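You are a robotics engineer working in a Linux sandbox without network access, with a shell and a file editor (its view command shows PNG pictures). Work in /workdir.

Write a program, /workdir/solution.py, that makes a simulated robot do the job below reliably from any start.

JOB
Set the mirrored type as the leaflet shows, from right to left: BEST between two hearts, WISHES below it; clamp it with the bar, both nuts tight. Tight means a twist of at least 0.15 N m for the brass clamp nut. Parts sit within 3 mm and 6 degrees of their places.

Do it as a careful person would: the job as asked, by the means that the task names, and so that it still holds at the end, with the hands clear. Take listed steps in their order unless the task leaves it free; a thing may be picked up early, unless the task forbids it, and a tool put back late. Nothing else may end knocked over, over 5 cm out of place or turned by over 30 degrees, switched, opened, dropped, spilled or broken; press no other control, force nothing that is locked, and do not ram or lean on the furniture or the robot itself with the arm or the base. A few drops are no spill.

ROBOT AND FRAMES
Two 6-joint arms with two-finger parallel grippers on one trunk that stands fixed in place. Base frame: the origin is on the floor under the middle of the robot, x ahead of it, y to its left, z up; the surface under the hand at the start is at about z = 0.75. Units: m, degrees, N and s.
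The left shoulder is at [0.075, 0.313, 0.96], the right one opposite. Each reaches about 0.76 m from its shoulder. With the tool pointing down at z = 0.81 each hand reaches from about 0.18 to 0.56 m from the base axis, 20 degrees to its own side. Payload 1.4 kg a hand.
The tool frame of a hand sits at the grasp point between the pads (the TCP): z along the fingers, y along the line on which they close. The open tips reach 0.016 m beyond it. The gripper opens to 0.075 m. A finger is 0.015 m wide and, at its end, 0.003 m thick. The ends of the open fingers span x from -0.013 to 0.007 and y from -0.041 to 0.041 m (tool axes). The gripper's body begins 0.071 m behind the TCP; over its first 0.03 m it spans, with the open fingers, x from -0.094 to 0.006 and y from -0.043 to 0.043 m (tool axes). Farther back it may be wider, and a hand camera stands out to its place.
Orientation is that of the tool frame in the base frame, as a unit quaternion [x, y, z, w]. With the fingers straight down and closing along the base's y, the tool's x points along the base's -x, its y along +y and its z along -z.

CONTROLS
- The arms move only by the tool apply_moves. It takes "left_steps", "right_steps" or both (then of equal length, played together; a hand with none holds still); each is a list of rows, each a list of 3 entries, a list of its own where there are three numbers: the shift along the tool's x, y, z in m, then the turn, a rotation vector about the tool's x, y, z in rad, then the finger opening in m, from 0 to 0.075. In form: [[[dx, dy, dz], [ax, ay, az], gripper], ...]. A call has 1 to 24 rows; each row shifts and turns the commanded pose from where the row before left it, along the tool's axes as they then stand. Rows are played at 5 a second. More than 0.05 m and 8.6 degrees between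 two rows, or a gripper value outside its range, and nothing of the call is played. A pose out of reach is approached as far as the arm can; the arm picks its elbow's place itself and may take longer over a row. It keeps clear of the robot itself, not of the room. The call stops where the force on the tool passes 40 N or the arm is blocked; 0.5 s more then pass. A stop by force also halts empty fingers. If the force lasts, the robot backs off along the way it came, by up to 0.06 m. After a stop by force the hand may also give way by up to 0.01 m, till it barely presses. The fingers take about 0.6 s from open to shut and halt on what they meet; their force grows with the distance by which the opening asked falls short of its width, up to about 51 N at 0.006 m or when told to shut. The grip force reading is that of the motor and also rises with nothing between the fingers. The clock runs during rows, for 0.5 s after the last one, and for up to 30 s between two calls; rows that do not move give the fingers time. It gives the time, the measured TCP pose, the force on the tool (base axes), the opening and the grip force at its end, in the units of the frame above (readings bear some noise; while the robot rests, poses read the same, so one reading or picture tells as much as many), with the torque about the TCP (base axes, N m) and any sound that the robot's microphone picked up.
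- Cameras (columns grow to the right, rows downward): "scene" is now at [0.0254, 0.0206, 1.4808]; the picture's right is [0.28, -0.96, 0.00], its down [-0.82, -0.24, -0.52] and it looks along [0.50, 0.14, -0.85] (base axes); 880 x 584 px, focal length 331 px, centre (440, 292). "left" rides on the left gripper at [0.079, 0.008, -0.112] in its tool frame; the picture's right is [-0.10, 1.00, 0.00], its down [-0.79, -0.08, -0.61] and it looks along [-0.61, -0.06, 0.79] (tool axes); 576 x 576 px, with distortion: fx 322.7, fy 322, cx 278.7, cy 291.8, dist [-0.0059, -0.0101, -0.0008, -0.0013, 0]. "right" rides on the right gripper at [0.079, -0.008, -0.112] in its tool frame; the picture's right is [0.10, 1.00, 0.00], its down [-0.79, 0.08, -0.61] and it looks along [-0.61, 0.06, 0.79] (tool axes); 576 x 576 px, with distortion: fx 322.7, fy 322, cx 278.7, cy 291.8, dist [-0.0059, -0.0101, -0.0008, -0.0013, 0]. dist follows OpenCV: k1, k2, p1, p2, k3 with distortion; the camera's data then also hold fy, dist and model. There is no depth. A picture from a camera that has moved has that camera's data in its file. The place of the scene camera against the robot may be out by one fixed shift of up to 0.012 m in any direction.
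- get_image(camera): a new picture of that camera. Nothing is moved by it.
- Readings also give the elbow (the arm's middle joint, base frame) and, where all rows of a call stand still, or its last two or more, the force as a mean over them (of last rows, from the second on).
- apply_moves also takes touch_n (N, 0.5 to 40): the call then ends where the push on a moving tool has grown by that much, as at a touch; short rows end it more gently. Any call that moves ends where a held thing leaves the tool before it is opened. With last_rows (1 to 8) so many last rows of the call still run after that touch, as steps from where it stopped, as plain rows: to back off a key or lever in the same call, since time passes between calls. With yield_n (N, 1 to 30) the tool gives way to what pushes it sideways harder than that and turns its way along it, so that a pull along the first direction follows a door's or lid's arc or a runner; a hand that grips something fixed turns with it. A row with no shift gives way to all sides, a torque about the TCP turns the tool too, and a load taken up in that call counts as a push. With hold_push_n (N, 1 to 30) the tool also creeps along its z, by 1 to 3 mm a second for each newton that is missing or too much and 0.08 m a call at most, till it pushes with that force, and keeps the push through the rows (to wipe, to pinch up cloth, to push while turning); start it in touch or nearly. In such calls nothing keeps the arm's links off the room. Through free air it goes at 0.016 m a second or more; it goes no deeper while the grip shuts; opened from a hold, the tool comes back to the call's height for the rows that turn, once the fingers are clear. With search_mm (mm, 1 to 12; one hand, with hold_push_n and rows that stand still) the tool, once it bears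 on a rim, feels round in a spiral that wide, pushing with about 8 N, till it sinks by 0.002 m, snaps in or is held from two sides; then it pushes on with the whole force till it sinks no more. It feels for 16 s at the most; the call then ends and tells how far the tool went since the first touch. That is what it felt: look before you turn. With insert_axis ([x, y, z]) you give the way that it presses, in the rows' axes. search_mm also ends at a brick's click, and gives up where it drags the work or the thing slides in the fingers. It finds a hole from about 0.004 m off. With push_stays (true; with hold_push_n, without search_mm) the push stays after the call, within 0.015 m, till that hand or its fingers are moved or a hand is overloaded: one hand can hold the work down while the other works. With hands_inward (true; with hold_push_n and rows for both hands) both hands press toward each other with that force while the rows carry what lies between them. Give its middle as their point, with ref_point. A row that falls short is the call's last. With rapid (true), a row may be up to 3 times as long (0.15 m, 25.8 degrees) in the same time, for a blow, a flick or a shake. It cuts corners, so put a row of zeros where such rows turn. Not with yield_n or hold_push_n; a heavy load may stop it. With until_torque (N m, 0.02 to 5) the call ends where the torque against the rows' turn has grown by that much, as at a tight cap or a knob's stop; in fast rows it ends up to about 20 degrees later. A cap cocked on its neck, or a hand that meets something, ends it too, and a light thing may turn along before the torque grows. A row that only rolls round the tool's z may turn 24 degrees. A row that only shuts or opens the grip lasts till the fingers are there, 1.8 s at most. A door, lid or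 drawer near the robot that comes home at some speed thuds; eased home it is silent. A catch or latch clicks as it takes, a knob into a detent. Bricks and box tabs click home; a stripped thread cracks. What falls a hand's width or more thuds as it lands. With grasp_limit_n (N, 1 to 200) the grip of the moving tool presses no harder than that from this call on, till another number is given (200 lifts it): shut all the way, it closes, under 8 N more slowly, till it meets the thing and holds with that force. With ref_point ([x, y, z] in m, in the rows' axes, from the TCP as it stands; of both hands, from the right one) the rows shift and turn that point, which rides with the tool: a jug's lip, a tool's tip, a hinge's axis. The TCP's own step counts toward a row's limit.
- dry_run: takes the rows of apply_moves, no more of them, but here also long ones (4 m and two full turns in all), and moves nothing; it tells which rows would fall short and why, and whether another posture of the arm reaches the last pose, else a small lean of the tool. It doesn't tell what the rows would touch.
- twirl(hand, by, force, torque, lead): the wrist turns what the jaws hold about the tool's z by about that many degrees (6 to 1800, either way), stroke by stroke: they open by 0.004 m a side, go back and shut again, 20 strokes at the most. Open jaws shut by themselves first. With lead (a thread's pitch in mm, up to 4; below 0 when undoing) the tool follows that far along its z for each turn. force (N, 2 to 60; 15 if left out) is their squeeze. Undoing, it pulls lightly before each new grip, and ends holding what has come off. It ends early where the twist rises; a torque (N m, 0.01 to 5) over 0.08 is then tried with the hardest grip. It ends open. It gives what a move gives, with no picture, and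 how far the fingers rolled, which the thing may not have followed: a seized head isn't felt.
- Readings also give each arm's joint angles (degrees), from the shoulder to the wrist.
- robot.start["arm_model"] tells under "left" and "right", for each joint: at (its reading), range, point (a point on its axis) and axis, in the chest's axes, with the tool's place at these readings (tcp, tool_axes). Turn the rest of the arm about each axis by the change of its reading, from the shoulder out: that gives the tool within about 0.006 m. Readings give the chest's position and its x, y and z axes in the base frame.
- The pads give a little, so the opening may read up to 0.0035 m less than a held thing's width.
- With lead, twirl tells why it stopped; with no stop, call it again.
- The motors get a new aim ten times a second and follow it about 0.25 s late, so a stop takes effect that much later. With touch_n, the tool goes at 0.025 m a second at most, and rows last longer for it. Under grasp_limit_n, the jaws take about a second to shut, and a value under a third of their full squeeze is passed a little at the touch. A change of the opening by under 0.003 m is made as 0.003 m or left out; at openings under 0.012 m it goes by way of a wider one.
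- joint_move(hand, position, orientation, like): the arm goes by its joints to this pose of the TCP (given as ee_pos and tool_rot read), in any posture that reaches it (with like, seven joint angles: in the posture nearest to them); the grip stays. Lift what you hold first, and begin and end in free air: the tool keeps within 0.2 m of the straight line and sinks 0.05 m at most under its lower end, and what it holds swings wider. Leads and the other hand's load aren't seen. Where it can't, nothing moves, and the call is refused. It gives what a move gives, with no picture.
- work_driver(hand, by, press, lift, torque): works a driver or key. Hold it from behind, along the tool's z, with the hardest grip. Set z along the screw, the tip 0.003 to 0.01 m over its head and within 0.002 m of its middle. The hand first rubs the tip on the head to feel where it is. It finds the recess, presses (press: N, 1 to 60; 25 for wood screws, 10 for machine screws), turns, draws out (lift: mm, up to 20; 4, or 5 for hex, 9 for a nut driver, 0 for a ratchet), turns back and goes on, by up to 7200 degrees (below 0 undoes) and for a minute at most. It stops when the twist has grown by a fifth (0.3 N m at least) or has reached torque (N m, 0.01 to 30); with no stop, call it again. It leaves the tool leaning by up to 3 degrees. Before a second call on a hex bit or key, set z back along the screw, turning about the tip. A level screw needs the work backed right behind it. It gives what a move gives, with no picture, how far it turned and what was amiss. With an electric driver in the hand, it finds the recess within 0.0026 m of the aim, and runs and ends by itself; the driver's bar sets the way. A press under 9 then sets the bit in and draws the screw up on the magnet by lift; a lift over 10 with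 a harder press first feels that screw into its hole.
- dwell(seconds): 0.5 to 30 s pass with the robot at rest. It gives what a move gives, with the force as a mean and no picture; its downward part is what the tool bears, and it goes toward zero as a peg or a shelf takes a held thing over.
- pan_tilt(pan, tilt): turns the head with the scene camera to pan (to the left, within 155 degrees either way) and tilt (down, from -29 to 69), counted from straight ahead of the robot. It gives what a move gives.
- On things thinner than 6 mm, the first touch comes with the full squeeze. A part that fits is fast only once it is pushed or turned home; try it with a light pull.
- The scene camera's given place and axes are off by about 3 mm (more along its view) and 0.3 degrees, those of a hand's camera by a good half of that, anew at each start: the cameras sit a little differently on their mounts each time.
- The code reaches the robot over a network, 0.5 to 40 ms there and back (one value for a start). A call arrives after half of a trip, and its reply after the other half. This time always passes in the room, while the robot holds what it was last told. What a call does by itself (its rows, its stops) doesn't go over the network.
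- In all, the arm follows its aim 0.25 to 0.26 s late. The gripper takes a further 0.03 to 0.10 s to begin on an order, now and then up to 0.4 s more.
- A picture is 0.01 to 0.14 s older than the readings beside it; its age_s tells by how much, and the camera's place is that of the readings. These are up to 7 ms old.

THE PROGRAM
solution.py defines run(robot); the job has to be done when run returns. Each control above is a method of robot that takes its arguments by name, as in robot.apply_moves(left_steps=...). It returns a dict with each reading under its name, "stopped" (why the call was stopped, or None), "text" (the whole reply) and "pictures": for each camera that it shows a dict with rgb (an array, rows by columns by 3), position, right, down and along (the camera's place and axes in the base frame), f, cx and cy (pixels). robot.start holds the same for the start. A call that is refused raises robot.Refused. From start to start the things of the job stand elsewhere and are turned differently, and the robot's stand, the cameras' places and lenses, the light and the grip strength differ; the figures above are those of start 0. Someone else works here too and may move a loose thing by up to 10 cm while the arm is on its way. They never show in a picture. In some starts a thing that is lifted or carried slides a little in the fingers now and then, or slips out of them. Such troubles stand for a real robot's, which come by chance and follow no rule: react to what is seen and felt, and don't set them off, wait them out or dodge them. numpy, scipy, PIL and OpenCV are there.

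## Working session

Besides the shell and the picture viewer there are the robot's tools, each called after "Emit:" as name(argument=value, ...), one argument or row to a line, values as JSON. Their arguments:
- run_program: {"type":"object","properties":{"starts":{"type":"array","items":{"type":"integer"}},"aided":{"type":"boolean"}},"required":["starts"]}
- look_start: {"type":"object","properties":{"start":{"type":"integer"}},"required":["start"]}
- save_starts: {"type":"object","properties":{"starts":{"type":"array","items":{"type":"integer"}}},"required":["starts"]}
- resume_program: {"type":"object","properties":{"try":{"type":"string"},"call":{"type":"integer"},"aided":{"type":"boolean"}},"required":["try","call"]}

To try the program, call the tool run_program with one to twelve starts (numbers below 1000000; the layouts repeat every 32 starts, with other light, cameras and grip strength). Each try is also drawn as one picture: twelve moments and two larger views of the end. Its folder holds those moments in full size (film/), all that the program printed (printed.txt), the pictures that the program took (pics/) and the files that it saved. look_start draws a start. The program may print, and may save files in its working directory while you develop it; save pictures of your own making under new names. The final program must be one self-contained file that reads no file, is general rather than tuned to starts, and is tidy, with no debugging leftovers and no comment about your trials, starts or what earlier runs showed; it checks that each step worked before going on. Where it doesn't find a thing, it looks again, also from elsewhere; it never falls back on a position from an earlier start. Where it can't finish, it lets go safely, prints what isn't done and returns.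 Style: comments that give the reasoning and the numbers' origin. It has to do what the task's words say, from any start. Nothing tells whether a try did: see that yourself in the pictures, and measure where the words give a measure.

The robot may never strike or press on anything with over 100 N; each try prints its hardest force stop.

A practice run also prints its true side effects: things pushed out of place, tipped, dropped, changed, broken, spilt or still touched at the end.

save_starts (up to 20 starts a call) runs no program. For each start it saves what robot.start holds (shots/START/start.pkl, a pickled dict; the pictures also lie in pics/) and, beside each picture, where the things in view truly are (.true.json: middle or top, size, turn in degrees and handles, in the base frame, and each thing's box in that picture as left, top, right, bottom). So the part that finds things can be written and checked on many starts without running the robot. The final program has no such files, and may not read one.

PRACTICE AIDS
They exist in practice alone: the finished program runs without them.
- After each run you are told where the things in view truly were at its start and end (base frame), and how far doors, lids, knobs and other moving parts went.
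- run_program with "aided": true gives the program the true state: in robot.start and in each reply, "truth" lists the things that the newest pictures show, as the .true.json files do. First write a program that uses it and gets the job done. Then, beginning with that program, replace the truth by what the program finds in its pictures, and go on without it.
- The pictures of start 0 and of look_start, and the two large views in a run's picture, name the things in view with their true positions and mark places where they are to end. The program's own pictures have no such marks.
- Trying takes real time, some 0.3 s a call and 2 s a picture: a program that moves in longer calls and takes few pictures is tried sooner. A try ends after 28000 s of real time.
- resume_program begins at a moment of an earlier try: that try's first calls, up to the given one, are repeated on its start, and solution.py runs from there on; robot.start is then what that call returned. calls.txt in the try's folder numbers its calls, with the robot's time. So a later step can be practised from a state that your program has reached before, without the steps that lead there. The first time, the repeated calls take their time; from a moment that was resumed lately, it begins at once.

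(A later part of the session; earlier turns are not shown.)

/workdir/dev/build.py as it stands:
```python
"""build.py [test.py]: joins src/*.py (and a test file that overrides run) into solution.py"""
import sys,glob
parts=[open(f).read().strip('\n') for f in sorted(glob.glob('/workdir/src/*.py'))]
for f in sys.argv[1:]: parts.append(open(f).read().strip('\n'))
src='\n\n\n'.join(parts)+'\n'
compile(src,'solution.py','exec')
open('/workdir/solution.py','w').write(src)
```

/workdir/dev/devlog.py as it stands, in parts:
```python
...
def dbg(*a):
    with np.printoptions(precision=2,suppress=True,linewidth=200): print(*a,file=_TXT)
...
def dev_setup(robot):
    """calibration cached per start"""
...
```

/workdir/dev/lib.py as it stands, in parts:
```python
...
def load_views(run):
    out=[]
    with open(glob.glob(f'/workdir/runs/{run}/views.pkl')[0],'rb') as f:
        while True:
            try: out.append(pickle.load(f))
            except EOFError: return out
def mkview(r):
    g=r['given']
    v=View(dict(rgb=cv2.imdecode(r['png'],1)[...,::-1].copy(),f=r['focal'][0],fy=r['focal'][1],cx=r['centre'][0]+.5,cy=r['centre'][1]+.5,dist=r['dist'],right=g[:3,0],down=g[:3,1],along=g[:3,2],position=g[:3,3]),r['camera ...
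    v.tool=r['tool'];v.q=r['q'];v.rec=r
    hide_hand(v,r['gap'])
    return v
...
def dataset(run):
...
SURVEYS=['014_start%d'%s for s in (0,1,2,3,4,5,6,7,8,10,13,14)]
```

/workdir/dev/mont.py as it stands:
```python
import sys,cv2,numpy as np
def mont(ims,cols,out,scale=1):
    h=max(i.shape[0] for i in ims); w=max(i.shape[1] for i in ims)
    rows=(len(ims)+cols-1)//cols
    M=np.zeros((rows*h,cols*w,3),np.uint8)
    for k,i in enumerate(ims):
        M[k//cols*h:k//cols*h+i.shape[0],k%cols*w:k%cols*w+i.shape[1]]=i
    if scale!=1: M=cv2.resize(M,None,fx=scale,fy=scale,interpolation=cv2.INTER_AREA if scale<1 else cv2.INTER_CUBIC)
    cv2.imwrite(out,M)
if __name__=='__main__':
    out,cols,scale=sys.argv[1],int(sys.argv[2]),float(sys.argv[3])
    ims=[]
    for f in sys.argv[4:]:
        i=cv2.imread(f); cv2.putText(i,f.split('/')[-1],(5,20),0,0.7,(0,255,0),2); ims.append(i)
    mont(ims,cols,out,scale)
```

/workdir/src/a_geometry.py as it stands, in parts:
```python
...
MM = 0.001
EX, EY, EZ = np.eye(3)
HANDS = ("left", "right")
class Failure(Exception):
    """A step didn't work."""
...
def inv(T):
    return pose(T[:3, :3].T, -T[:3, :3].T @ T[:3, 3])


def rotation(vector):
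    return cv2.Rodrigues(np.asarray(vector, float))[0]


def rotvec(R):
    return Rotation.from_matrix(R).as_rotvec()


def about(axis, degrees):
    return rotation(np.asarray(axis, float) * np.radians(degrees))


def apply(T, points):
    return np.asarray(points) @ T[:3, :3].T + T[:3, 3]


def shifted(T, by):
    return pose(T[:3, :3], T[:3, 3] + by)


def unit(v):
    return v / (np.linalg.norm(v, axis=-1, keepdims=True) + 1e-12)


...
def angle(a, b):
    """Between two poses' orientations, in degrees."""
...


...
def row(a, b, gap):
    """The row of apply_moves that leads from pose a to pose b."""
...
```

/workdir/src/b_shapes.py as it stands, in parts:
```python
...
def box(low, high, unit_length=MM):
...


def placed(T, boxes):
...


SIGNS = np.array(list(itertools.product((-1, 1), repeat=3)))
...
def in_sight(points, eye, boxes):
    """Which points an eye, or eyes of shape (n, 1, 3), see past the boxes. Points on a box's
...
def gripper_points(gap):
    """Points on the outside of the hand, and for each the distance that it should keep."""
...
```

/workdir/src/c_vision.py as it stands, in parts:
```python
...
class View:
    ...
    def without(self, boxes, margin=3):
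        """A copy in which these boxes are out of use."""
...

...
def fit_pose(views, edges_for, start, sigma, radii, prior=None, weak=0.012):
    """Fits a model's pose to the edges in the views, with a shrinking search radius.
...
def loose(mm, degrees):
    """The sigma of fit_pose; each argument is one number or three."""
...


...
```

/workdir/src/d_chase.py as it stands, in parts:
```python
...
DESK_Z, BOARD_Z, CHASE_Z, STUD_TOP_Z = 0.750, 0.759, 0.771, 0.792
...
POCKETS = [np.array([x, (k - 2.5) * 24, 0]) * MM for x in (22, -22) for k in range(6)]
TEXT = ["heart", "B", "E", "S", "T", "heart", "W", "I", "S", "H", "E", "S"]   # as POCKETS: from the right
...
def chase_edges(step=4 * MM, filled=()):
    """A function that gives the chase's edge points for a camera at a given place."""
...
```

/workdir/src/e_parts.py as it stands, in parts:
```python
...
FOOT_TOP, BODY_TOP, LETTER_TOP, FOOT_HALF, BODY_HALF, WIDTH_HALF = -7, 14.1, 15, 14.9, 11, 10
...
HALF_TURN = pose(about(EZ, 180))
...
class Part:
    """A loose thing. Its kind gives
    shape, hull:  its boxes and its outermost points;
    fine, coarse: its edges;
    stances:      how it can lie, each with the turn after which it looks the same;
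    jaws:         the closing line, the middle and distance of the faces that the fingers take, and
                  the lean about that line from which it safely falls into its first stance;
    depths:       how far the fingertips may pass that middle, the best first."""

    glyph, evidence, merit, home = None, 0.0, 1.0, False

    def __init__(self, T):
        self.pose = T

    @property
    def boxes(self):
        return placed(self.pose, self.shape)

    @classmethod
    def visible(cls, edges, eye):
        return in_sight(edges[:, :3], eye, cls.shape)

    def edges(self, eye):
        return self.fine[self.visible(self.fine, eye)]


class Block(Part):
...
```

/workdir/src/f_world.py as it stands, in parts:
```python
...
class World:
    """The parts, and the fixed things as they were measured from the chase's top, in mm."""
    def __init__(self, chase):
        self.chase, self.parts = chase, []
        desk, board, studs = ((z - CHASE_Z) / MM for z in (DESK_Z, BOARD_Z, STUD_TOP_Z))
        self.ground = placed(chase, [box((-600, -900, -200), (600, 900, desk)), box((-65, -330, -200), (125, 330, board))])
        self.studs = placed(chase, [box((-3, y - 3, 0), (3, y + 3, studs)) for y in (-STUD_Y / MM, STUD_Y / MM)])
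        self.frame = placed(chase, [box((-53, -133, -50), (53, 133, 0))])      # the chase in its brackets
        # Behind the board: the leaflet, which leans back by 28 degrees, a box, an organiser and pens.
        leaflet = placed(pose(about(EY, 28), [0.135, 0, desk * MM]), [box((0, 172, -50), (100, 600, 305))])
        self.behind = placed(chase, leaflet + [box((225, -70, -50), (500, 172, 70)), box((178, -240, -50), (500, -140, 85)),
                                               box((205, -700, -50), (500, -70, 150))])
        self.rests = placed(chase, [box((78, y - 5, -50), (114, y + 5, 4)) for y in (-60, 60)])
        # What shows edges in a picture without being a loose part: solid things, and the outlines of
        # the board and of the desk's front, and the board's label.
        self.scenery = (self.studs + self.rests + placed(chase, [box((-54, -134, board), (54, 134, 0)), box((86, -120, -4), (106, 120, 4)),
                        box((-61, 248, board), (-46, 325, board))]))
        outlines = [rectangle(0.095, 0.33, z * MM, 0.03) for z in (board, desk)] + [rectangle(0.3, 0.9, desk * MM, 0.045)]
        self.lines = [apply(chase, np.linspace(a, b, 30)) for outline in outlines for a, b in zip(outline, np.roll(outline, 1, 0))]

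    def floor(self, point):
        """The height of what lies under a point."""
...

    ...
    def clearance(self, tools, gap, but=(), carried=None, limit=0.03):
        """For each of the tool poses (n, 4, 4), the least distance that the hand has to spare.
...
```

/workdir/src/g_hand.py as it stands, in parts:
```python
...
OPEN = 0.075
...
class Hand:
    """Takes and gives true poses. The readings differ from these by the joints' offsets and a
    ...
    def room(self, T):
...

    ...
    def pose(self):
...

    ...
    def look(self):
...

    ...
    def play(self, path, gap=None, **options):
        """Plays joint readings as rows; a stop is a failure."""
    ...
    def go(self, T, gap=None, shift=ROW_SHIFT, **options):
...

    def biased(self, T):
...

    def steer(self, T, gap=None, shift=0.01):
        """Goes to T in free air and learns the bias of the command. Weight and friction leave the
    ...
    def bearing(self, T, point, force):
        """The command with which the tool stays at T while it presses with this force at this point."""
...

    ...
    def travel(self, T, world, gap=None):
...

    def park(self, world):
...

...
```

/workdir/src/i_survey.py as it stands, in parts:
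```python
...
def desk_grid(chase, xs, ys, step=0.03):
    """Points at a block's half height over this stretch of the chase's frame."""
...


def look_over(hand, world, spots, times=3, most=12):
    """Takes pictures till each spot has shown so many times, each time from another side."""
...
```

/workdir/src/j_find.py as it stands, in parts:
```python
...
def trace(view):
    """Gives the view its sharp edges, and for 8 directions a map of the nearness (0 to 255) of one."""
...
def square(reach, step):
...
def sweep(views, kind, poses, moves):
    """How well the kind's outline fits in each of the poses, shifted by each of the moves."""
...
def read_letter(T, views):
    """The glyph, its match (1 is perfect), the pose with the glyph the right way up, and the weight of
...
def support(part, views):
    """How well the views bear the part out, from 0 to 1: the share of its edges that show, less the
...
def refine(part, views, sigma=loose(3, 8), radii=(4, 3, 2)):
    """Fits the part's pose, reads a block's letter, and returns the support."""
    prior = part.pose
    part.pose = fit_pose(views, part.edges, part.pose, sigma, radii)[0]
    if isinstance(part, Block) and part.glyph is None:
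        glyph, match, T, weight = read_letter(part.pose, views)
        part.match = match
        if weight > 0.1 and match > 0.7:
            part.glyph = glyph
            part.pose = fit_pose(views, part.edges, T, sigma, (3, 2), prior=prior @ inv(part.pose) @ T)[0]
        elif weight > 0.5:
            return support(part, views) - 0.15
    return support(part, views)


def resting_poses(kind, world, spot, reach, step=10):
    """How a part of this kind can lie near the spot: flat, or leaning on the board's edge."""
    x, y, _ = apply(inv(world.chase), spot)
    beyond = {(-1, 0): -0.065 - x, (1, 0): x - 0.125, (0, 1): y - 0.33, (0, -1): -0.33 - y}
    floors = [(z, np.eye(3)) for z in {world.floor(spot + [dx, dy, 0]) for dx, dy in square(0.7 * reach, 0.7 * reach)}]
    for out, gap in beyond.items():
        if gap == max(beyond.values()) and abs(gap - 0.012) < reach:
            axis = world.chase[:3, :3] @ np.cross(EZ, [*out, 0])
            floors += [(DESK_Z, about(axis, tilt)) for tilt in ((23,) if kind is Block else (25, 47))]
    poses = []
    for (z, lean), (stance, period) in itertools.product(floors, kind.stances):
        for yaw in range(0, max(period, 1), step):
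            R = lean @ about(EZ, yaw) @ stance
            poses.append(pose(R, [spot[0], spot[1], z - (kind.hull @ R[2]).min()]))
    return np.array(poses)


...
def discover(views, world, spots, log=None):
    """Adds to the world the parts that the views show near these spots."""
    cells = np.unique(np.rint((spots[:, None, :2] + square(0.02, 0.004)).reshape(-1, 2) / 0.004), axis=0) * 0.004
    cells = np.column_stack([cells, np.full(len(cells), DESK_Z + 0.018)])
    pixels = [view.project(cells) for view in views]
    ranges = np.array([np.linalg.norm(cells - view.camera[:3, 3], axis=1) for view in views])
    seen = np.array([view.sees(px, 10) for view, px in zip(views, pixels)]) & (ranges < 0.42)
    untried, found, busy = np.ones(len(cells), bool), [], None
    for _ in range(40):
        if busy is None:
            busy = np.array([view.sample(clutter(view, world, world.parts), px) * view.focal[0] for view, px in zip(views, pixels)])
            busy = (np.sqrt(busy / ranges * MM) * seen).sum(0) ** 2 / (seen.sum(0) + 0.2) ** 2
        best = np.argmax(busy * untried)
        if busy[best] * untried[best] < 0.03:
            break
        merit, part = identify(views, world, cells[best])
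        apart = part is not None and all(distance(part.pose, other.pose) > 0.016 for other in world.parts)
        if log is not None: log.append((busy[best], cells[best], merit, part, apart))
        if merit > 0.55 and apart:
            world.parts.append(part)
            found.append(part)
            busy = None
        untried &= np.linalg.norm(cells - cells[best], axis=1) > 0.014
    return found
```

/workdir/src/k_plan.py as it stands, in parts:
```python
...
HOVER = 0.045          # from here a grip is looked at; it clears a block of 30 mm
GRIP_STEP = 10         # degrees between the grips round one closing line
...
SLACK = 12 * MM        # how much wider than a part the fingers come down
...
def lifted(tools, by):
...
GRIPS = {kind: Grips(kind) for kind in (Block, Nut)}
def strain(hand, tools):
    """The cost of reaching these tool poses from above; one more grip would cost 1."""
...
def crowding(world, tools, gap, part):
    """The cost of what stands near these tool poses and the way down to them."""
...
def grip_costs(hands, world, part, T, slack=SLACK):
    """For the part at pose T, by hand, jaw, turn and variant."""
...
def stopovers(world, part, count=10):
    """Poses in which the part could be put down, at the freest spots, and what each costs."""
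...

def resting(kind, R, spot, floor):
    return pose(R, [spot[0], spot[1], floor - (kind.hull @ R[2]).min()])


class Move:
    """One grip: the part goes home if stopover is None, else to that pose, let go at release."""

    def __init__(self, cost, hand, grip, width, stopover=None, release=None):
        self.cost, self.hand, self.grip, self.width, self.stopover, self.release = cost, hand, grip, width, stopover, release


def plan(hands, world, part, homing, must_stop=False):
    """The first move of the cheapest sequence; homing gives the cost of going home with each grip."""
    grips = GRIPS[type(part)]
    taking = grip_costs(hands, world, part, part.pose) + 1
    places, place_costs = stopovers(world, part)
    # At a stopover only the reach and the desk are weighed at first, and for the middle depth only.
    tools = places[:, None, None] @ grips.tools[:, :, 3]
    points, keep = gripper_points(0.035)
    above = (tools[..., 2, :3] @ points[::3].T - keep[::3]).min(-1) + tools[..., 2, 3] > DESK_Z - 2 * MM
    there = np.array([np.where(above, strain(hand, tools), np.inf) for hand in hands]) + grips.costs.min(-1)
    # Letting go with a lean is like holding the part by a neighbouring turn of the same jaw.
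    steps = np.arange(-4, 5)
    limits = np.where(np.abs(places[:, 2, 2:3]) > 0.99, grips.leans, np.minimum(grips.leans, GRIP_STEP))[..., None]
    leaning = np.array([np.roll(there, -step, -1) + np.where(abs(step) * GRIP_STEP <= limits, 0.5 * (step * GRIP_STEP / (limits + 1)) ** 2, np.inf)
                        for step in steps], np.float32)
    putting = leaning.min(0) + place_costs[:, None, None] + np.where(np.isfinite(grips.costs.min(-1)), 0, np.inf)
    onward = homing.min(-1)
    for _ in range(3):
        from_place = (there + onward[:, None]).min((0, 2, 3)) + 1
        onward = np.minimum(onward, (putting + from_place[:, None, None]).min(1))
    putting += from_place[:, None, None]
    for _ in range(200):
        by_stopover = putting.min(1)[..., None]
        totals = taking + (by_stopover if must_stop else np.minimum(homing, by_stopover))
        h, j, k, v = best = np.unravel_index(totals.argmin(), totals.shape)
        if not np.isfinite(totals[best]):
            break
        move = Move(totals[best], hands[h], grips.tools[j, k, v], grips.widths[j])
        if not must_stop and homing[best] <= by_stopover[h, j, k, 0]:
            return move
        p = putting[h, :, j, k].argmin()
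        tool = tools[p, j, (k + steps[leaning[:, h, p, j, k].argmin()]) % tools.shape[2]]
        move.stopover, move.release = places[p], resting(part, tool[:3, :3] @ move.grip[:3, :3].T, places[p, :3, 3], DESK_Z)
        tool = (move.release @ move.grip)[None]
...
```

```bash
cd /workdir; python3 - <<'E'
p='src/k_plan.py';s=open(p).read()
s=s[:s.index("class Move:")]+'''class Move:
    """One grip. The part goes home if stopover is None, else it is let go at release to lie there."""

    def __init__(self, cost, hand=None, grip=None, width=0.0, stopover=None, release=None):
        self.cost, self.hand, self.grip, self.width, self.stopover, self.release = cost, hand, grip, width, stopover, release


def plan(hands, world, part, homing):
    """The first move of the cheapest sequence; homing gives the cost of going home with each grip.
    A block whose letter isn't known yet has to stand upright on the desk first."""
    grips = GRIPS[type(part)]
    unread = isinstance(part, Block) and part.glyph is None
    places, place_costs = stopovers(world, part)
    upright = np.abs(places[:, 2, 2]) > 0.99
    # At a stopover only the reach and the desk are weighed at first, for one variant of each grip.
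    tools = places[:, None, None] @ grips.tools[:, :, 3]
    points, keep = gripper_points(0.035)
    above = (tools[..., 2, :3] @ points[::3].T - keep[::3]).min(-1) + tools[..., 2, 3] > DESK_Z - 2 * MM
    there = np.array([np.where(above, strain(hand, tools), np.inf) for hand in hands], np.float32)
    # Letting go with a lean is like holding the part by a neighbouring turn of the same jaw.
    steps = np.arange(-4, 5)
    limits = np.where(upright[:, None], grips.leans, np.minimum(grips.leans, GRIP_STEP))[..., None]
    leaning = np.array([np.roll(there, -step, -1) + place_costs[:, None, None]
                        + np.where(abs(step) * GRIP_STEP <= limits, 0.5 * (step * GRIP_STEP / (limits + 1)) ** 2, np.inf)
                        for step in steps], np.float32)
    putting, there = leaning.min(0), there + grips.costs.min(-1) + 1
    remaining = np.where(upright | (not unread), (there + homing.min(-1)[:, None]).min((0, 2, 3)), np.inf)
    for _ in range(3):
        onward = (putting + remaining[:, None, None]).min(1)
        remaining = np.minimum(remaining, (there + onward[:, None]).min((0, 2, 3)))

    taking = grip_costs(hands, world, part, part.pose) + 1
    direct = taking + homing + (np.inf if unread else 0)
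    h, j, k, v = np.unravel_index(direct.argmin(), direct.shape)
    best = Move(direct.min(), hands[h], grips.tools[j, k, v], grips.widths[j])
    bounds = taking + onward[..., None]
    for h, j, k, v in zip(*np.unravel_index(np.argsort(bounds, None)[:80], bounds.shape)):
        if bounds[h, j, k, v] >= best.cost - 0.05:
            break
        ahead, grip = leaning[:, h, :, j, k] + remaining, grips.tools[j, k, v]
        s, p = np.unravel_index(np.argsort(ahead, None)[:16], ahead.shape)
        turns = tools[p, j, (k + steps[s]) % tools.shape[2], :3, :3] @ grip[:3, :3].T
        releases = np.array([resting(part, R, spot, DESK_Z) for R, spot in zip(turns, places[p, :3, 3])])
        costs = taking[h, j, k, v] + ahead[s, p] + crowding(world, releases @ grip, grips.widths[j] + SLACK, part)
        if costs.min() < best.cost:
            best = Move(costs.min(), hands[h], grip, grips.widths[j], places[p[costs.argmin()]], releases[costs.argmin()])
    return best
'''
open(p,'w').write(s)
E
cat > src/l_handle.py <<'E'
# ---------------------------------------------------------------- taking and putting down

class Changed(Failure):
    """A part isn't where or what it was thought to be, so the plan is made anew."""


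def settled(part, world):
    """The pose of a part that nearly lies in one of its stances, made to lie in it."""
    T = part.pose.copy()
    if isinstance(part, Nut):      # it looks the same in any turn about its axis
        x = unit(np.cross(EZ, T[:3, 2]) + 1e-6 * T[:3, 0])
        T[:3, :3] = np.stack([x, np.cross(T[:3, 2], x), T[:3, 2]], 1)
    up = T[2, :3]
    for stance, _ in part.stances:
        level = np.abs(stance[2]) * np.sign(up) if abs(stance[2, 2]) != 1 and stance[2, 0] == 0 else stance[2] * [np.sign(up[0] * stance[2, 0]), 1, 1]
        if up @ level > np.cos(np.radians(6)):
            T[:3, :3] = T[:3, :3] @ rotation(np.cross(level, up))
    return T


def check_place(view, world, part, reach=0.014):
    """Finds the part anew in a close view. Returns the support."""
    view = view.without([], 0)
    trace(view)
    moves = np.column_stack([square(reach, 1 * MM), np.zeros(len(square(reach, 1 * MM)))])
    poses = np.array([pose(about(EZ, turn) @ part.pose[:3, :3], part.pose[:3, 3]) for turn in range(-15, 16, 5)])
    scores = sweep([view], type(part), poses, moves) - 0.04 * np.linalg.norm(moves, axis=1) / reach
    starts = [part.pose] + [shifted(poses[k], moves[scores[k].argmax()]) for k in np.argsort(-scores.max(1))[:3]]
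    trials = []
    for start in starts:
        trial = copy.copy(part)
        trial.pose = start
        # One view tells little about the range; the height is known better from what the part lies on.
        trials.append((refine(trial, [view], loose(3 - 2.2 * np.abs(start[2, :3]), 2 + 4 * np.abs(start[2, :3]))), trial))
    merit, trial = max(trials, key=lambda t: t[0])
    if merit > 0.5:
        part.pose, part.glyph, part.evidence, part.merit = settled(trial, world), trial.glyph, trial.evidence, merit
    return merit


def descend(hand, T, gap=None, heights=(0.025, 0.012, 0.0)):
    for height in heights:
        hand.steer(lifted(T, height), gap)


def take(move, world, part):
    hand, before, glyph = move.hand, part.pose, part.glyph
    hand.travel(lifted(before @ move.grip, HOVER), world, min(OPEN, move.width + 0.035))
    merit = check_place(hand.look(), world, part)
    if merit < 0.5:
        raise Lost(part)
    T = part.pose @ move.grip
    if isinstance(part, Nut):      # keep the grip's heading, whatever the turn of the fitted frame
        spins = np.array([part.pose @ pose(about(EZ, turn)) for turn in range(0, 360, 3)])
        part.pose = spins[np.argmin([angle(spin, before) for spin in spins])]
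        T = part.pose @ move.grip
    spare = world.clearance(np.array([T, lifted(T, 0.015)]), move.width + SLACK, [part]).min()
    if part.glyph != glyph or angle(before, part.pose) > 12 or hand.room(T) < 4 or spare < -1.5 * MM:
        raise Changed(f"the {part.name} lies otherwise than it seemed")
    descend(hand, T, move.width + SLACK)
    reached = inv(part.pose) @ hand.pose
    hand.play([], 0.0)
    hand.play([], 0.0)
    if not -4 * MM < hand.opening - move.width < 1.5 * MM:
        let_go(hand, move.width)
        raise Changed(f"the fingers didn't close on the {part.name}")
    # The fingers centre the part and turn it square to them; the rest stays as it was reached.
    off = inv(move.grip) @ reached
    hand.grip = move.grip @ pose(rotation(rotvec(off[:3, :3]) * EY), off[:3, 3] * [1, 0, 1])
    hand.part, hand.width = part, move.width
    world.parts.remove(part)
    hand.go(lifted(hand.aim, HOVER), shift=0.02)
    check_held(hand, hand.look(), part.pose[2, :3])


class Lost(Failure):
    def __init__(self, part):
        super().__init__(f"the {part.name} is no longer where it was")
        self.part = part


def check_held(hand, view, known=np.zeros(3)):
    """Fits the grip to the view. known is a direction in the part's frame along which the grip is
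    well known already, such as that of its height as it was taken."""
    part, grip = hand.part, hand.grip
    if abs(hand.opening - hand.width) > 5 * MM:
        raise Failure(f"the {part.name} has slipped out of the {hand.name} hand")
    view = copy.copy(view)
    view.free, view.nearness = np.ones_like(view.free), None
    view.free[385:] = 0
    trace(view)
    half = hand.width / MM / 2
    fingers = placed(grip, [box((-60, side * (half + 0.3), -60), (6.5, side * (half + 9), 16)) for side in (-1, 1)])
    shown = copy.copy(part)
    shown.edges = lambda eye: (lambda edges: edges[in_sight(edges[:, :3], eye, fingers)])(part.edges(eye))
    closing = np.abs(grip[:3, 1])
    expected = view.tool @ inv(grip)

    def fitted(start, mm, degrees):
        sigma = loose(np.minimum(mm - (mm - 0.7) * closing, mm - (mm - 0.5) * np.abs(known)), 0.5 + degrees * closing)
        shown.pose = fit_pose([view], shown.edges, start, sigma, (4, 3, 2, 2), prior=start)[0]
        return support(shown, [view]), shown.pose

    merit, T = fitted(expected, 1.0 + 1.5 * np.linalg.norm(known), 2)
    if merit < 0.6:      # it has slid or turned between the fingers
        moves = square(0.010, 1 * MM) @ view.tool[:3, [0, 2]].T
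        poses = np.array([expected @ pose(about(grip[:3, 1], turn)) for turn in range(-24, 25, 4)])
        scores = sweep([view], type(part), poses, moves) - 0.05 * np.linalg.norm(moves, axis=1) / 0.010
        for k in np.argsort(-scores.max(1))[:4]:
            other = fitted(shifted(poses[k], moves[scores[k].argmax()]), 2.5, 3)
            if other[0] > merit + 0.1:
                merit, T = other
    hand.grip = inv(T) @ view.tool
    return merit


def let_go(hand, width, slack=SLACK):
    """Takes the load off the arm, opens and rises."""
    hand.go(hand.biased(hand.pose))
    hand.play([], width + slack)
    hand.part = None
    hand.go(lifted(hand.aim, HOVER), shift=0.015)


def put_down(move, world):
    hand, part = move.hand, move.hand.part
    hand.travel(lifted(move.release @ hand.grip, HOVER), world)
    check_held(hand, hand.look())
    # The tool keeps its planned lean, as a part that has turned in the fingers lies no worse for it.
    T = pose((move.release @ move.grip)[:3, :3] @ hand.grip[:3, :3].T)
    T = resting(part, T[:3, :3], move.release[:3, 3], world.floor(move.release[:3, 3])) @ hand.grip
    descend(hand, T, heights=(0.025, 0.012, 0.003))
    hand.play([hand.bearing(T, T[:3, 3], -push * EZ) for push in (0, 1.5, 2.5)])
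    part.pose = move.stopover
    world.parts.append(part)
    let_go(hand, move.width)
    hand.play([], min(OPEN, move.width + 0.035))
    if check_place(hand.look(), world, part) < 0.5:
        raise Lost(part)
E
cat > src/m_type.py <<'E'
# ---------------------------------------------------------------- setting the type
# A pocket is only 0.35 mm a side larger than a block's foot, less than the arm can be steered to. So
# the block comes down tilted, with one corner first and some millimetres inside the pocket. It is
# pushed into the pocket's corner, set upright and pressed home. That corner is the near left one:
# the block then leans away from those already set.

SEAT = 9 * MM                                          # a set block's middle over the chase's top
CORNER = np.array([-FOOT_HALF, WIDTH_HALF, -15]) * MM


def seat(k):
    return pose(pos=POCKETS[k] + SEAT * EZ)


def cornered(k, inside, height, tilt, twist=0.0):
    """A block's pose in the chase's frame: its leading corner so many mm inside of its place and over
    the chase's top, with this share of the full tilt."""
    R = about(EZ, twist) @ about(EX, -9 * tilt) @ about(EY, -6 * tilt)
    corner = POCKETS[k] + CORNER * [1, 1, 0] + np.array([inside[0], -inside[1], height]) * MM
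    return pose(R, corner - R @ CORNER)


def setting_costs(hands, world, part, k):
    """Of each grip for setting the block in pocket k; an I may go in either way round."""
    grips, options = GRIPS[Block], []
    for turn in (np.eye(4), HALF_TURN)[:1 + (part.glyph in ("I", None))]:
        costs = grip_costs(hands, world, part, world.chase @ seat(k) @ turn, slack=6 * MM)
        tilted = world.chase @ cornered(k, (3, 3), 0, 1) @ turn @ grips.tools
        # The steeper the camera looks, the better it tells where the block is along the row.
        flatness = (1 - np.abs(tilted[..., 2, :3] @ unit(hands[0].mount[:3, 3]))) ** 2
        options.append(costs + 0.5 * np.array([strain(hand, tilted) for hand in hands]) + flatness)
    costs = np.min(options, 0)
    costs[:, 2:] = np.inf      # only across the body is there room for the fingers
    return costs


def see_chase(view, world, hand):
    """The chase's pose as this view shows it, with the blocks that are set."""
    filled = [part.pocket for part in world.parts if isinstance(part, Block) and part.home]
    bodies = [one for k in filled for one in placed(seat(k), Block.shape)]
    bare = chase_edges(2.5 * MM, filled)

    def edges(eye):
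        found = [bare(eye)]
        for k in filled:
            block = Block(None)
            block.glyph = TEXT[k]
            own = block.edges(eye - seat(k)[:3, 3])
            found.append(own[own[:, 2] > 0] + np.append(seat(k)[:3, 3], np.zeros(4)))
        found = np.concatenate(found)
        return found[in_sight(found[:, :3], eye, bodies)] if bodies else found

    hidden = world.studs + [one for part in world.parts if not part.home for one in part.boxes]
    if hand.part is not None:
        hidden += placed(view.tool @ inv(hand.grip), hand.part.shape)
    T, share, count = fit_pose([view.without(hidden)], edges, world.seen, loose((2.5, 2.5, 1.5), 0.4), (6, 4, 3, 2, 2))
    if share > 0.5 and count > 40:
        world.seen = T
    dbg('   chase', (T - world.chase)[:3, 3] * 1000, '%.2f' % share, count)
    return world.seen


def set_block(hand, world, k):
    part = hand.part
    if part.glyph == "I":
        costs = [strain(hand, (world.chase @ cornered(k, (3, 3), 0, 1) @ turn @ hand.grip)[None])[0] for turn in (np.eye(4), HALF_TURN)]
        hand.grip = HALF_TURN @ hand.grip if costs[1] < costs[0] else hand.grip
    chase = world.seen

    def tool(*where):
        return chase @ cornered(k, *where) @ hand.grip

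    def pressing(force, *where):
        block = chase @ cornered(k, *where)
        point = apply(block, CORNER * ([1, 1, 1] if where[2] else [0, 0, 1]))
        return hand.bearing(block @ hand.grip, point, chase[:3, :3] @ force)

    def miss():
        return (inv(chase @ seat(k)) @ hand.pose @ inv(hand.grip))[:3, 3] / MM

    hand.travel(tool((2, 0), 32, 1), world)
    for aside in ((0, 0), (0, 0), (0, -2), (0, 2), (2, 0), (-1.5, 0)):
        view = hand.look()
        merit = check_held(hand, view)
        chase = see_chase(view, world, hand)
        inside = np.add((3, 3), aside)
        # It passes the top of its neighbour, 24 mm high, without coming closer to it.
        for where in (((3, 0), 24, 1), ((3, 1), 13, 1), (inside, 4, 1)):
            hand.steer(tool(*where))
        dbg('   hover', '%.2f' % merit, (inv(tool(inside, 4, 1)) @ hand.pose)[:3, 3] * 1000)
        hand.play([pressing((0, 0, -push), inside, height, 1) for height, push in ((1, 0), (-2, 0.5), (-3, 1.5), (-3, 2))])
        note(hand, 'land', chase, k)
        hand.play([pressing(force, where, -3, 1) for force, where in (
            ((0, 3, -1.5), (2, 2)), ((-1, 6, -1.5), (2, 0)), ((-4, 5, -1.5), (1, 0)), ((-6, 2, -1.5), (0, 0)), ((-5, 4, -2), (0, 0)), ((-4, 4, -2), (0, 0)))])
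        note(hand, 'corner', chase, k)
        hand.play([pressing(force, (0, 0), height, tilt, twist) for force, height, tilt, twist in (
            ((-3, 3, -3), -4, 0.7, 0), ((-3, 3, -3), -4, 0.4, 0), ((-2, 2, -4), -5, 0.15, 0), ((-1, 1, -6), -6, 0, 0),
            ((0, 0, -8), -6, 0, 2), ((0, 0, -8), -6, 0, -2), ((0, 0, -10), -6, 0, 0), ((0, 0, -10), -6, 0, 0), ((0, 0, -3), -6, 0, 0))])
        note(hand, 'press', chase, k)
        view = hand.look()
        check_held(hand, view)
        chase = see_chase(view, world, hand)
        off = miss()
        sight = unit(apply(inv(chase @ seat(k)), view.camera[:3, 3]))
        across = np.linalg.norm(off - (off @ sight) * sight)
        dbg('   verdict', off, '%.1f' % across)
        if off[2] < 3.5 and across < 2.0:
            break
        hand.go(hand.biased(tool((2, 0), 20, 0.5)), shift=0.01)
    else:
        raise Failure(f"the {part.name} didn't go into its pocket")
    part.pose, part.pocket, part.home = world.chase @ seat(k), k, True
    world.parts.append(part)
    let_go(hand, hand.width, 6 * MM)
E
cat > dev/x_main.py <<'E'
import time,traceback
TRUE={}
def truth_of(hand,C,k):
    CH=np.array([(.455,.04),(.505,.04),(.505,-.01),(.505,-.11),(.505,.09),(.455,.09),(.555,-.06)])
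    c=CH[np.argmin(np.linalg.norm(CH-C[:2,3],axis=1))]
    P=np.append(c,.780)+POCKETS[k]
    tr=hand.robot.get_image(camera=hand.name).get('truth') or []
    tr=[t for t in tr if 'block' in t['name'] and 'centre' in t and np.linalg.norm(np.array(t['centre'])-P)<.015]
    return [(((np.array(t['centre'])-P)*1000).round().astype(int).tolist(),t['tilt'],t['yaw']) for t in tr]
def note(hand,tag,chase,k):
    rel=inv(chase)@hand.pose@inv(hand.grip)
    dbg('   '+tag.ljust(6),((apply(rel,CORNER)-POCKETS[k]-CORNER*[1,1,0])*1000).round(1),'rot',np.degrees(rotvec(rel[:3,:3])).round(1),truth_of(hand,chase,k) if tag=='press' else '')
def run(robot):
    H,C=dev_setup(robot);W=World(C);hands=[H[n] for n in HANDS]
    keep=list(W.behind);W.behind+=placed(C,[box((-250,-420,-50),(190,420,22))])
    V=[];S=[]
    for h in hands:
        h.tag='survey'
        spots=np.concatenate([desk_grid(C,(-.14,.16),sorted((.14*h.side,.38*h.side))),desk_grid(C,(.10,.16),sorted((.02*h.side,.11*h.side))),desk_grid(C,(-.23,-.08),sorted((.02*h.side,.32*h.side)))])
        V+=look_over(h,W,spots);h.tag='';S.append(spots)
        h.park(W)
    W.behind=keep+placed(C,[box((84,-122,-20),(108,122,8))])
    discover(V,W,np.concatenate(S));del V
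    dbg([(p.name,round(p.merit,2)) for p in W.parts])
    for k in range(12):
        for n in range(14):
            try:
                t0=time.process_time()
                loose_=[p for p in W.parts if isinstance(p,Block) and not p.home]
                cands=[p for p in loose_ if p.glyph==TEXT[k]] or sorted([p for p in loose_ if p.glyph is None],key=lambda p:-p.merit)[:2]
                if not cands: dbg('NONE for',k);return
                move,part=min(((plan(hands,W,p,setting_costs(hands,W,p,k)),p) for p in cands),key=lambda m:m[0].cost)
                if not np.isfinite(move.cost): dbg('NO PLAN',k,part.name,(inv(C)@part.pose)[:3]);return
                h=move.hand;T=part.pose@move.grip
                dbg('##',k,part.name,h.name,'cost %.2f'%move.cost,'at',(inv(C)@part.pose)[:3,3]*1000,'up',part.pose[2,:3],'tool z',T[2,:3],'home' if move.stopover is None else ('stop',(inv(C)@move.stopover)[:2,3]*1000,move.release[2,:3]),'%.1fs'%(time.process_time()-t0),'t=%d'%h.reply['clock'])
                for o in hands:
                    if o is not h: o.park(W)
                h.tag='take%d'%k;take(move,W,part);dbg('   took %.2f'%part.merit,(inv(h.grip)@move.grip)[:3,3]*1000,'%.1f'%angle(h.grip,move.grip),h.opening)
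                if move.stopover is None:
                    h.tag='set%d'%k;set_block(h,W,k);dbg('   SET',truth_of(h,C,k));break
                h.tag='put%d'%k;put_down(move,W);dbg('   put',part.name,'%.2f'%part.merit,(part.pose-move.stopover)[:3,3]*1000,'%.1f'%angle(part.pose,move.stopover))
            except Changed as e: dbg('   changed:',e)
            except Failure as e:
                dbg('   FAIL:',e)
                if isinstance(e,Lost): W.parts.remove(e.part);at=e.part.pose[:3,3]
                elif h.part is not None and h.opening>.01: return
                else: at=h.pose[:3,3];h.part=None
                h.go(lifted(h.aim,.03),.06);h.tag='again'
                x,y,_=apply(inv(C),at);spots=desk_grid(C,(x-.09,x+.09),(y-.09,y+.09))
                dbg('   found',[(p.name,round(p.merit,2)) for p in discover(look_over(h,W,spots,most=6),W,spots)])
        else: return
    for h in hands: h.park(W)
E
python3 - <<'E'
p='/workdir/src/e_parts.py';s=open(p).read()
s=s.replace('''    @classmethod
    def visible(cls, edges, eye):
        return in_sight''','''    @property
    def name(self):
        return (self.glyph + " " if self.glyph else "") + type(self).__name__.lower()

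    @classmethod
    def visible(cls, edges, eye):
        return in_sight''')
open(p,'w').write(s)
p='/workdir/src/f_world.py';s=open(p).read()
s=s.replace("        self.chase, self.parts = chase, []\n","        self.chase, self.parts = chase, []\n        self.seen = chase      # as a hand's camera last showed it; the loose board may creep a little\n")
open(p,'w').write(s)
p='/workdir/src/j_find.py';s=open(p).read()
old=s[s.index("    if isinstance(part, Block) and part.glyph is None:"):s.index("def resting_poses")]
s=s.replace(old,'''    if isinstance(part, Block):
        glyph, match, T, weight = read_letter(part.pose, views)
        if weight > max(0.1, 1.2 * part.evidence) and match > 0.7:
            part.glyph, part.evidence = glyph, weight
            part.pose = fit_pose(views, part.edges, T, sigma, (3, 2), prior=prior @ inv(part.pose) @ T)[0]
        elif weight > 0.5 and match < 0.7:
            return support(part, views) - 0.15
    return support(part, views)


''')
s=s.replace("            world.parts.append(part)\n","            part.pose, part.merit = settled(part), merit\n            world.parts.append(part)\n")
s=s.replace('''            poses.append(pose(R, [spot[0], spot[1], z - (kind.hull @ R[2]).min()]))''','''            poses.append(resting(kind, R, spot, z))''')
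s=s.replace('''def resting_poses(''','''def settled(part):
    """The part's pose, made to lie exactly in a stance if it is within 6 degrees of it."""
    T = part.pose.copy()
    for (stance, _), mirror in itertools.product(part.stances, SIGNS):
        level = stance[2] * (mirror if isinstance(part, Nut) else [*mirror[:2], 1])
        if T[2, :3] @ level > np.cos(np.radians(6)):
            T[:3, :3] = T[:3, :3] @ rotation(np.cross(level, T[2, :3]))
    if isinstance(part, Nut):      # it looks the same in any turn about its axis, so x is made level
        x = unit(np.cross(EZ, T[:3, 2]) + 1e-3 * T[:3, 0] * [1, 1, 0])
        T[:3, :3] = np.stack([x, np.cross(T[:3, 2], x), T[:3, 2]], 1)
    return T


def resting(kind, R, spot, floor):
    return pose(R, [spot[0], spot[1], floor - (kind.hull @ R[2]).min()])


def resting_poses(''')
open(p,'w').write(s)
p='/workdir/src/k_plan.py';s=open(p).read()
s=s[:s.index("def resting(")]+s[s.index("class Move:"):]
open(p,'w').write(s)
p='/workdir/src/l_handle.py';s=open(p).read()
s=s[:s.index("def settled(")]+s[s.index("def check_place("):]
s=s.replace("settled(trial, world)","settled(trial)").replace("    view = view.without([], 0)\n","").replace("check_place(view, world, part","check_place(view, part").replace("check_place(hand.look(), world, part)","check_place(hand.look(), part)")
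open(p,'w').write(s)
E
cd dev; cat > t35.py <<'E'
from lib import *
import types
def offline_hands(run):
    R=load_views(run);s=int(run.split('start')[1])%32
    st=pickle.load(open(f'/workdir/shots/{s}/start.pkl','rb'));rb=types.SimpleNamespace(start=st);hs=[Hand(rb,n) for n in HANDS]
    for h in hs: h.errors=[r for r in R if r['hand']==h.name][-1]['errors']
    return hs
if __name__=='__main__':
  for run in ['014_start'+a for a in sys.argv[1:]] or SURVEYS:
    R,C,TR=dataset(run);V=[mkview(r) for r in R];W=World(C);hands=offline_hands(run)
    W.behind+=placed(C,[box((84,-122,-20),(108,122,8))])
    sp=desk_grid(C,(-.23,.16),(-.39,.39));l=apply(inv(C),sp);sp=sp[~((l[:,0]>.11)&(l[:,1]>.15))]
    discover(V,W,sp);out=[];t0=time.time();n=0
    for p in W.parts:
        if isinstance(p,Block) and p.glyph is None:
            t=min(TR,key=lambda t:np.linalg.norm(t['p']-p.pose[:3,3]));p.glyph=t['short'].upper() if len(t['short'])==1 else t['short'];out.append('?'+p.glyph)
    for k in range(12):
        s=''
        for _ in range(5):
            c=[p for p in W.parts if p.glyph==TEXT[k] and not p.home];n+=len(c)
            if not c: s+='none';break
            m,p=min(((plan(hands,W,p,setting_costs(hands,W,p,k)),p) for p in c),key=lambda m:m[0].cost)
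            if not np.isfinite(m.cost): s+='INF';W.parts.remove(p);break
            s+='%s%.1f'%(m.hand.name[0],m.cost)
            if m.stopover is None: p.pose=C@seat(k);p.home=True;s+='(%d)'%np.degrees(np.arcsin((p.pose@m.grip)[2,0]));break
            p.pose=m.stopover
        out.append(s)
    print(run,C[:2,3],'%.2fs'%((time.time()-t0)/n),' '.join(out))
E
python3 t35.py
```

```text
014_start0 [0.45 0.04] 0.18s ?T ?W ?S ?heart r1.4(-19) r2.5r1.4(-19) l1.6(-10) r1.6(-30) l2.8(39) l3.0l1.5(0) l4.9l2.7r1.2(-10) r1.2(-10) r2.3r1.3(-10) r2.4r1.4(-19) l1.5(0) l3.2l1.5(0)
014_start1 [0.45 0.05] 0.16s ?heart ?W ?E ?E r2.2r1.2(-10) r2.4r1.4(-19) l3.1r1.4(-19) l1.6(-10) l1.6(-10) l2.9l1.5(20) l2.6r1.2(0) r1.2(-10) r2.2r1.2(-10) r1.4(-19) INF r2.1l1.1(0)
014_start2 [0.46 0.04] 0.16s ?S ?S ?E ?W l1.6(-19) l2.3(-40) l1.6(-19) r2.6l1.6(-10) l2.5l1.5(0) r2.5l1.5(20) l3.8r2.7r1.2(-10) r1.2(-10) l2.7r1.2(-10) r2.9r1.4(-19) l3.2l1.5(0) r3.1l1.5(0)
014_start3 [0.51 0.04] 0.16s ?T l2.3(-40) r2.0(-40) l2.1(-30) l2.4(10) INF r2.3l1.3(20) l2.6r1.4(-19) r1.4(-19) r1.6(-30) r1.7(-30) l2.6l1.6(-10) r2.4l1.4(20)
014_start4 [0.51 0.04] 0.15s ?heart r2.8r1.8(-40) r3.4l1.9(-30) l1.8(-19) l2.1(10) l1.7(-19) l3.0l1.4(20) l1.6(-19) r3.3r1.6(-30) r2.6r1.6(-30) r2.5l1.6(-10) l3.6l2.6(39) r2.6l1.5(20)
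014_start5 [0.46 0.03] 0.16s ?W l1.6(-19) r1.5(-19) l1.7(-19) r1.6(-30) l2.5l1.6(-10) r2.6l1.5(20) l3.8l2.6r1.2(-10) r1.2(-10) l1.9(0) r2.4r1.4(-19) l1.6(0) r2.5l1.5(0)
014_start6 [0.46 0.04] 0.16s ?W ?I r1.4(-19) r1.4(-19) l1.6(-10) r1.6(-30) l2.3(0) l1.5(0) l2.6r1.2(-10) r2.6r1.2(-10) r1.3(-10) r2.4r1.4(-19) l2.5l1.5(0) l1.6(0)
014_start7 [0.45 0.05] 0.17s ?E ?S r1.2(-10) r1.2(-10) l1.7(-10) r1.6(-30) l1.7(-10) l1.5(0) l1.3(-10) r1.2(-10) r1.2(-10) r1.3(-10) l2.8r1.4(-19) l3.0l1.5(0)
014_start8 [ 0.5  -0.01] 0.16s l2.4r1.4(-19) r1.6(-30) l2.3(-40) r2.0(-40) l2.1(-30) r2.9l1.9(20) l2.2r1.2(-10) r1.2(-10) l1.9(-30) r1.4(-19) l2.7r1.6(-30) r2.8r1.6(-30)
014_start10 [0.5  0.09] 0.17s ?E l2.1(-30) r2.8l1.8(29) l2.7l1.5(20) r2.3l1.3(20) l2.4l1.2(20) r2.1l1.1(10) l2.7r1.5(-30) r1.6(-30) r2.6l1.6(-10) r2.6l1.4(29) l2.7l1.2(20) l2.2(-10)
014_start13 [0.46 0.04] 0.18s ?S ?heart ?W r1.2(-10) r1.4(-19) l1.6(-19) r1.6(-30) l2.6l1.6(0) r3.1l1.5(20) l4.3l2.6r1.1(0) r1.2(-10) r1.2(-10) r1.4(-19) l2.5r1.4(-19) l3.5l1.5(0)
014_start14 [ 0.51 -0.02] 0.19s ?W ?I ?E l2.5r1.5(-30) r2.6r1.6(-30) l2.3(-40) r2.6(-30) l3.1l1.9(-30) r2.7l1.7(-19) l2.6r1.2(-10) r2.7r1.2(-10) r2.4r1.4(-19) r1.4(-19) l3.0l1.6(-10) l3.1l1.6(-10)
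```

```bash
cd /workdir; python3 dev/build.py dev/devlog.py dev/x_main.py; python3 -c "import solution"
```

```text
(no output)
```

Emit:
run_program(
  starts=[0,7,14],
  aided=true,
)

```text
start 0: the program crashed; ended at 186 s after 163 calls; force stops 0; side effects: none; picture: runs/015_start0/film.png
truly, at the start (base frame, m): heart type block middle [0.367, 0.367, 0.76], turned 137.0 degrees; letter b type block middle [0.557, -0.202, 0.774], turned 0.0 degrees; letter e type block middle [0.519, 0.284, 0.774], turned 43.0 degrees; letter s type block middle [0.357, -0.13, 0.765], turned -133.0 degrees; letter t type block middle [0.448, 0.399, 0.76], turned -176.0 degrees; heart type block middle [0.254, -0.139, 0.765], turned -60.0 degrees; letter w type block middle [0.567, 0.391, 0.76], turned 109.0 degrees; letter i type block middle [0.439, -0.214, 0.774], turned -100.0 degrees; letter s type block middle [0.394, -0.264, 0.774], turned 16.0 degrees; letter h type block middle [0.451, -0.287, 0.774], turned 69.0 degrees; letter e type block middle [0.549, 0.22, 0.774], turned -90.0 degrees; letter s type block middle [0.364, 0.301, 0.76], turned -14.0 degrees; clamp bar middle [0.551, 0.04, 0.771], turned -90.0 degrees; brass clamp nut middle [0.499, -0.152, 0.764], turned 17.0 degrees; brass clamp nut middle [0.424, -0.169, 0.764], turned -164.0 degrees; letter a type block middle [0.489, 0.33, 0.774], turned -90.0 degrees
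truly, at the end (base frame, m): letter b type block middle [0.324, -0.066, 0.764], turned 150.0 degrees; letter e type block middle [0.519, 0.284, 0.774], turned 43.0 degrees; letter s type block middle [0.357, -0.132, 0.765], turned -135.0 degrees; heart type block middle [0.477, -0.02, 0.78], turned -90.0 degrees; letter w type block middle [0.567, 0.391, 0.76], turned 109.0 degrees; letter i type block middle [0.439, -0.214, 0.774], turned -100.0 degrees; letter s type block middle [0.394, -0.264, 0.774], turned 16.0 degrees; letter h type block middle [0.451, -0.287, 0.774], turned 69.0 degrees; letter e type block middle [0.549, 0.22, 0.774], turned -90.0 degrees; clamp bar middle [0.551, 0.04, 0.771], turned -90.0 degrees; brass clamp nut middle [0.511, -0.207, 0.764], turned 16.0 degrees; brass clamp nut middle [0.424, -0.169, 0.764], turned -164.0 degrees; steel type chase middle [0.455, 0.04, 0.775], turned -90.0 degrees; wood type board middle [0.485, 0.04, 0.758], turned -90.0 degrees; letter f type block middle [0.489, 0.22, 0.774], turned -90.0 degrees; glitter jar middle [0.677, -0.145, 0.806], turned -90.0 degrees
Traceback (most recent call last):
  File "solution.py", line 1650, in run
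    h.tag='take%d'%k;take(move,W,part);dbg('   took %.2f'%part.merit,(inv(h.grip)@move.grip)[:3,3]*1000,'%.1f'%angle(h.grip,move.grip),h.opening)
                     ~~~~^^^^^^^^^^^^^
  File "solution.py", line 1367, in take
    raise Lost(part)
<run_path>.Lost: the block is no longer where it was

During handling of the above exception, another exception occurred:

Traceback (most recent call last):
  File "solution.py", line 1662, in run
    dbg('   found',[(p.name,round(p.merit,2)) for p in discover(look_over(h,W,spots,most=6),W,spots)])
                                                                ~~~~~~~~~^^^^^^^^^^^^^^^^^^
  File "solution.py", line 963, in look_over
    hand.travel(chosen.pop(nearest), world)
    ~~~~~~~~~~~^^^^^^^^^^^^^^^^^^^^^^^^^^^^
  File "solution.py", line 855, in travel
    self.play(self.route(T, world, wide), gap)
    ~~~~~~~~~^^^^^^^^^^^^^^^^^^^^^^^^^^^^^^^^^
  File "solution.py", line 1607, in _logged_play
    r=_play(self,*a,**k)
  File "solution.py", line 797, in play
    raise Failure(f"the {self.name} hand was stopped: {self.reply['stopped']}")
<run_path>.Failure: the left hand was stopped: stopped in row 2 (left hand): the arm was blocked; the commanded pose is now the measured one

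start 7: the program ran to its end; ended at 119 s after 90 calls; force stops 1, the hardest at 45 N; side effects: type heart0 is still touched; picture: runs/015_start7/film.png
truly, at the start (base frame, m): heart type block middle [0.436, 0.352, 0.774], turned 5.0 degrees; letter b type block middle [0.404, -0.279, 0.774], turned -79.0 degrees; letter e type block middle [0.519, 0.408, 0.764], turned -164.0 degrees; letter s type block middle [0.516, -0.155, 0.774], turned 115.0 degrees; letter t type block middle [0.558, 0.279, 0.774], turned 85.0 degrees; heart type block middle [0.375, -0.197, 0.77], turned 113.0 degrees; letter w type block middle [0.488, 0.261, 0.774], turned -93.0 degrees; letter i type block middle [0.228, -0.132, 0.765], turned -160.0 degrees; letter s type block middle [0.409, -0.124, 0.774], turned -153.0 degrees; letter h type block middle [0.545, -0.215, 0.774], turned 138.0 degrees; letter e type block middle [0.532, 0.232, 0.774], turned 88.0 degrees; letter s type block middle [0.363, 0.334, 0.76], turned -21.0 degrees; clamp bar middle [0.551, 0.04, 0.771], turned -90.0 degrees; brass clamp nut middle [0.452, -0.31, 0.755], turned 107.0 degrees; brass clamp nut middle [0.511, -0.288, 0.764], turned -49.0 degrees; letter a type block middle [0.489, 0.33, 0.774], turned -90.0 degrees
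truly, at the end (base frame, m): heart type block middle [0.326, -0.059, 0.824], turned -161.0 degrees; letter b type block middle [0.404, -0.279, 0.774], turned -79.0 degrees; letter e type block middle [0.519, 0.408, 0.764], turned -164.0 degrees; letter s type block middle [0.516, -0.155, 0.774], turned 115.0 degrees; letter t type block middle [0.558, 0.279, 0.774], turned 85.0 degrees; heart type block middle [0.477, -0.02, 0.78], turned -90.0 degrees; letter w type block middle [0.488, 0.261, 0.774], turned -93.0 degrees; letter i type block middle [0.228, -0.132, 0.765], turned -160.0 degrees; letter s type block middle [0.409, -0.124, 0.774], turned -153.0 degrees; letter h type block middle [0.545, -0.215, 0.774], turned 138.0 degrees; letter e type block middle [0.532, 0.232, 0.774], turned 88.0 degrees; clamp bar middle [0.551, 0.04, 0.771], turned -90.0 degrees; brass clamp nut middle [0.452, -0.31, 0.755], turned 107.0 degrees; brass clamp nut middle [0.511, -0.288, 0.764], turned -49.0 degrees; steel type chase middle [0.455, 0.04, 0.775], turned -90.0 degrees; wood type board middle [0.485, 0.04, 0.758], turned -90.0 degrees

start 14: the program ran to its end; ended at 157 s after 141 calls; force stops 0; side effects: type heart0 is still touched; picture: runs/015_start14/film.png
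truly, at the start (base frame, m): heart type block middle [0.461, 0.26, 0.774], turned 104.0 degrees; letter b type block middle [0.45, -0.174, 0.774], turned 28.0 degrees; letter e type block middle [0.541, 0.226, 0.774], turned 62.0 degrees; letter s type block middle [0.426, -0.272, 0.77], turned -132.0 degrees; letter t type block middle [0.6, 0.137, 0.774], turned 90.0 degrees; heart type block middle [0.544, -0.293, 0.774], turned 66.0 degrees; letter w type block middle [0.417, 0.335, 0.76], turned 118.0 degrees; letter i type block middle [0.413, -0.349, 0.76], turned 78.0 degrees; letter s type block middle [0.517, -0.172, 0.774], turned 74.0 degrees; letter h type block middle [0.546, -0.234, 0.774], turned -134.0 degrees; letter e type block middle [0.405, 0.225, 0.76], turned -96.0 degrees; letter s type block middle [0.548, 0.346, 0.76], turned 134.0 degrees; clamp bar middle [0.601, -0.01, 0.771], turned -90.0 degrees; brass clamp nut middle [0.598, -0.303, 0.764], turned 44.0 degrees; brass clamp nut middle [0.482, -0.23, 0.764], turned 133.0 degrees; letter n type block middle [0.479, 0.17, 0.774], turned -90.0 degrees
truly, at the end (base frame, m): heart type block middle [0.53, -0.07, 0.802], turned -91.0 degrees; letter b type block middle [0.45, -0.174, 0.774], turned 28.0 degrees; letter e type block middle [0.541, 0.226, 0.774], turned 62.0 degrees; letter s type block middle [0.425, -0.272, 0.77], turned -132.0 degrees; letter t type block middle [0.6, 0.137, 0.774], turned 90.0 degrees; letter w type block middle [0.417, 0.335, 0.76], turned 118.0 degrees; letter s type block middle [0.517, -0.172, 0.774], turned 74.0 degrees; letter h type block middle [0.546, -0.234, 0.774], turned -134.0 degrees; letter e type block middle [0.405, 0.225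, 0.76], turned -96.0 degrees; letter s type block middle [0.548, 0.346, 0.76], turned 134.0 degrees; clamp bar middle [0.601, -0.01, 0.771], turned -90.0 degrees; brass clamp nut middle [0.482, -0.23, 0.764], turned 133.0 degrees; steel type chase middle [0.505, -0.01, 0.775], turned -90.0 degrees; wood type board middle [0.535, -0.01, 0.758], turned -90.0 degrees; letter f type block middle [0.539, 0.17, 0.774], turned -90.0 degrees; letter n type block middle [0.479, 0.17, 0.774], turned -90.0 degrees
truly, parts that move: desk top left drawer slides from 0 (shut) to 330 (open) mm: 0 at the start, 0 to 0 on the way, 0 at the end; desk top right drawer slides from 0 (shut) to 330 (open) mm: 0 at the start, 0 to 0 on the way, 0 at the end
```

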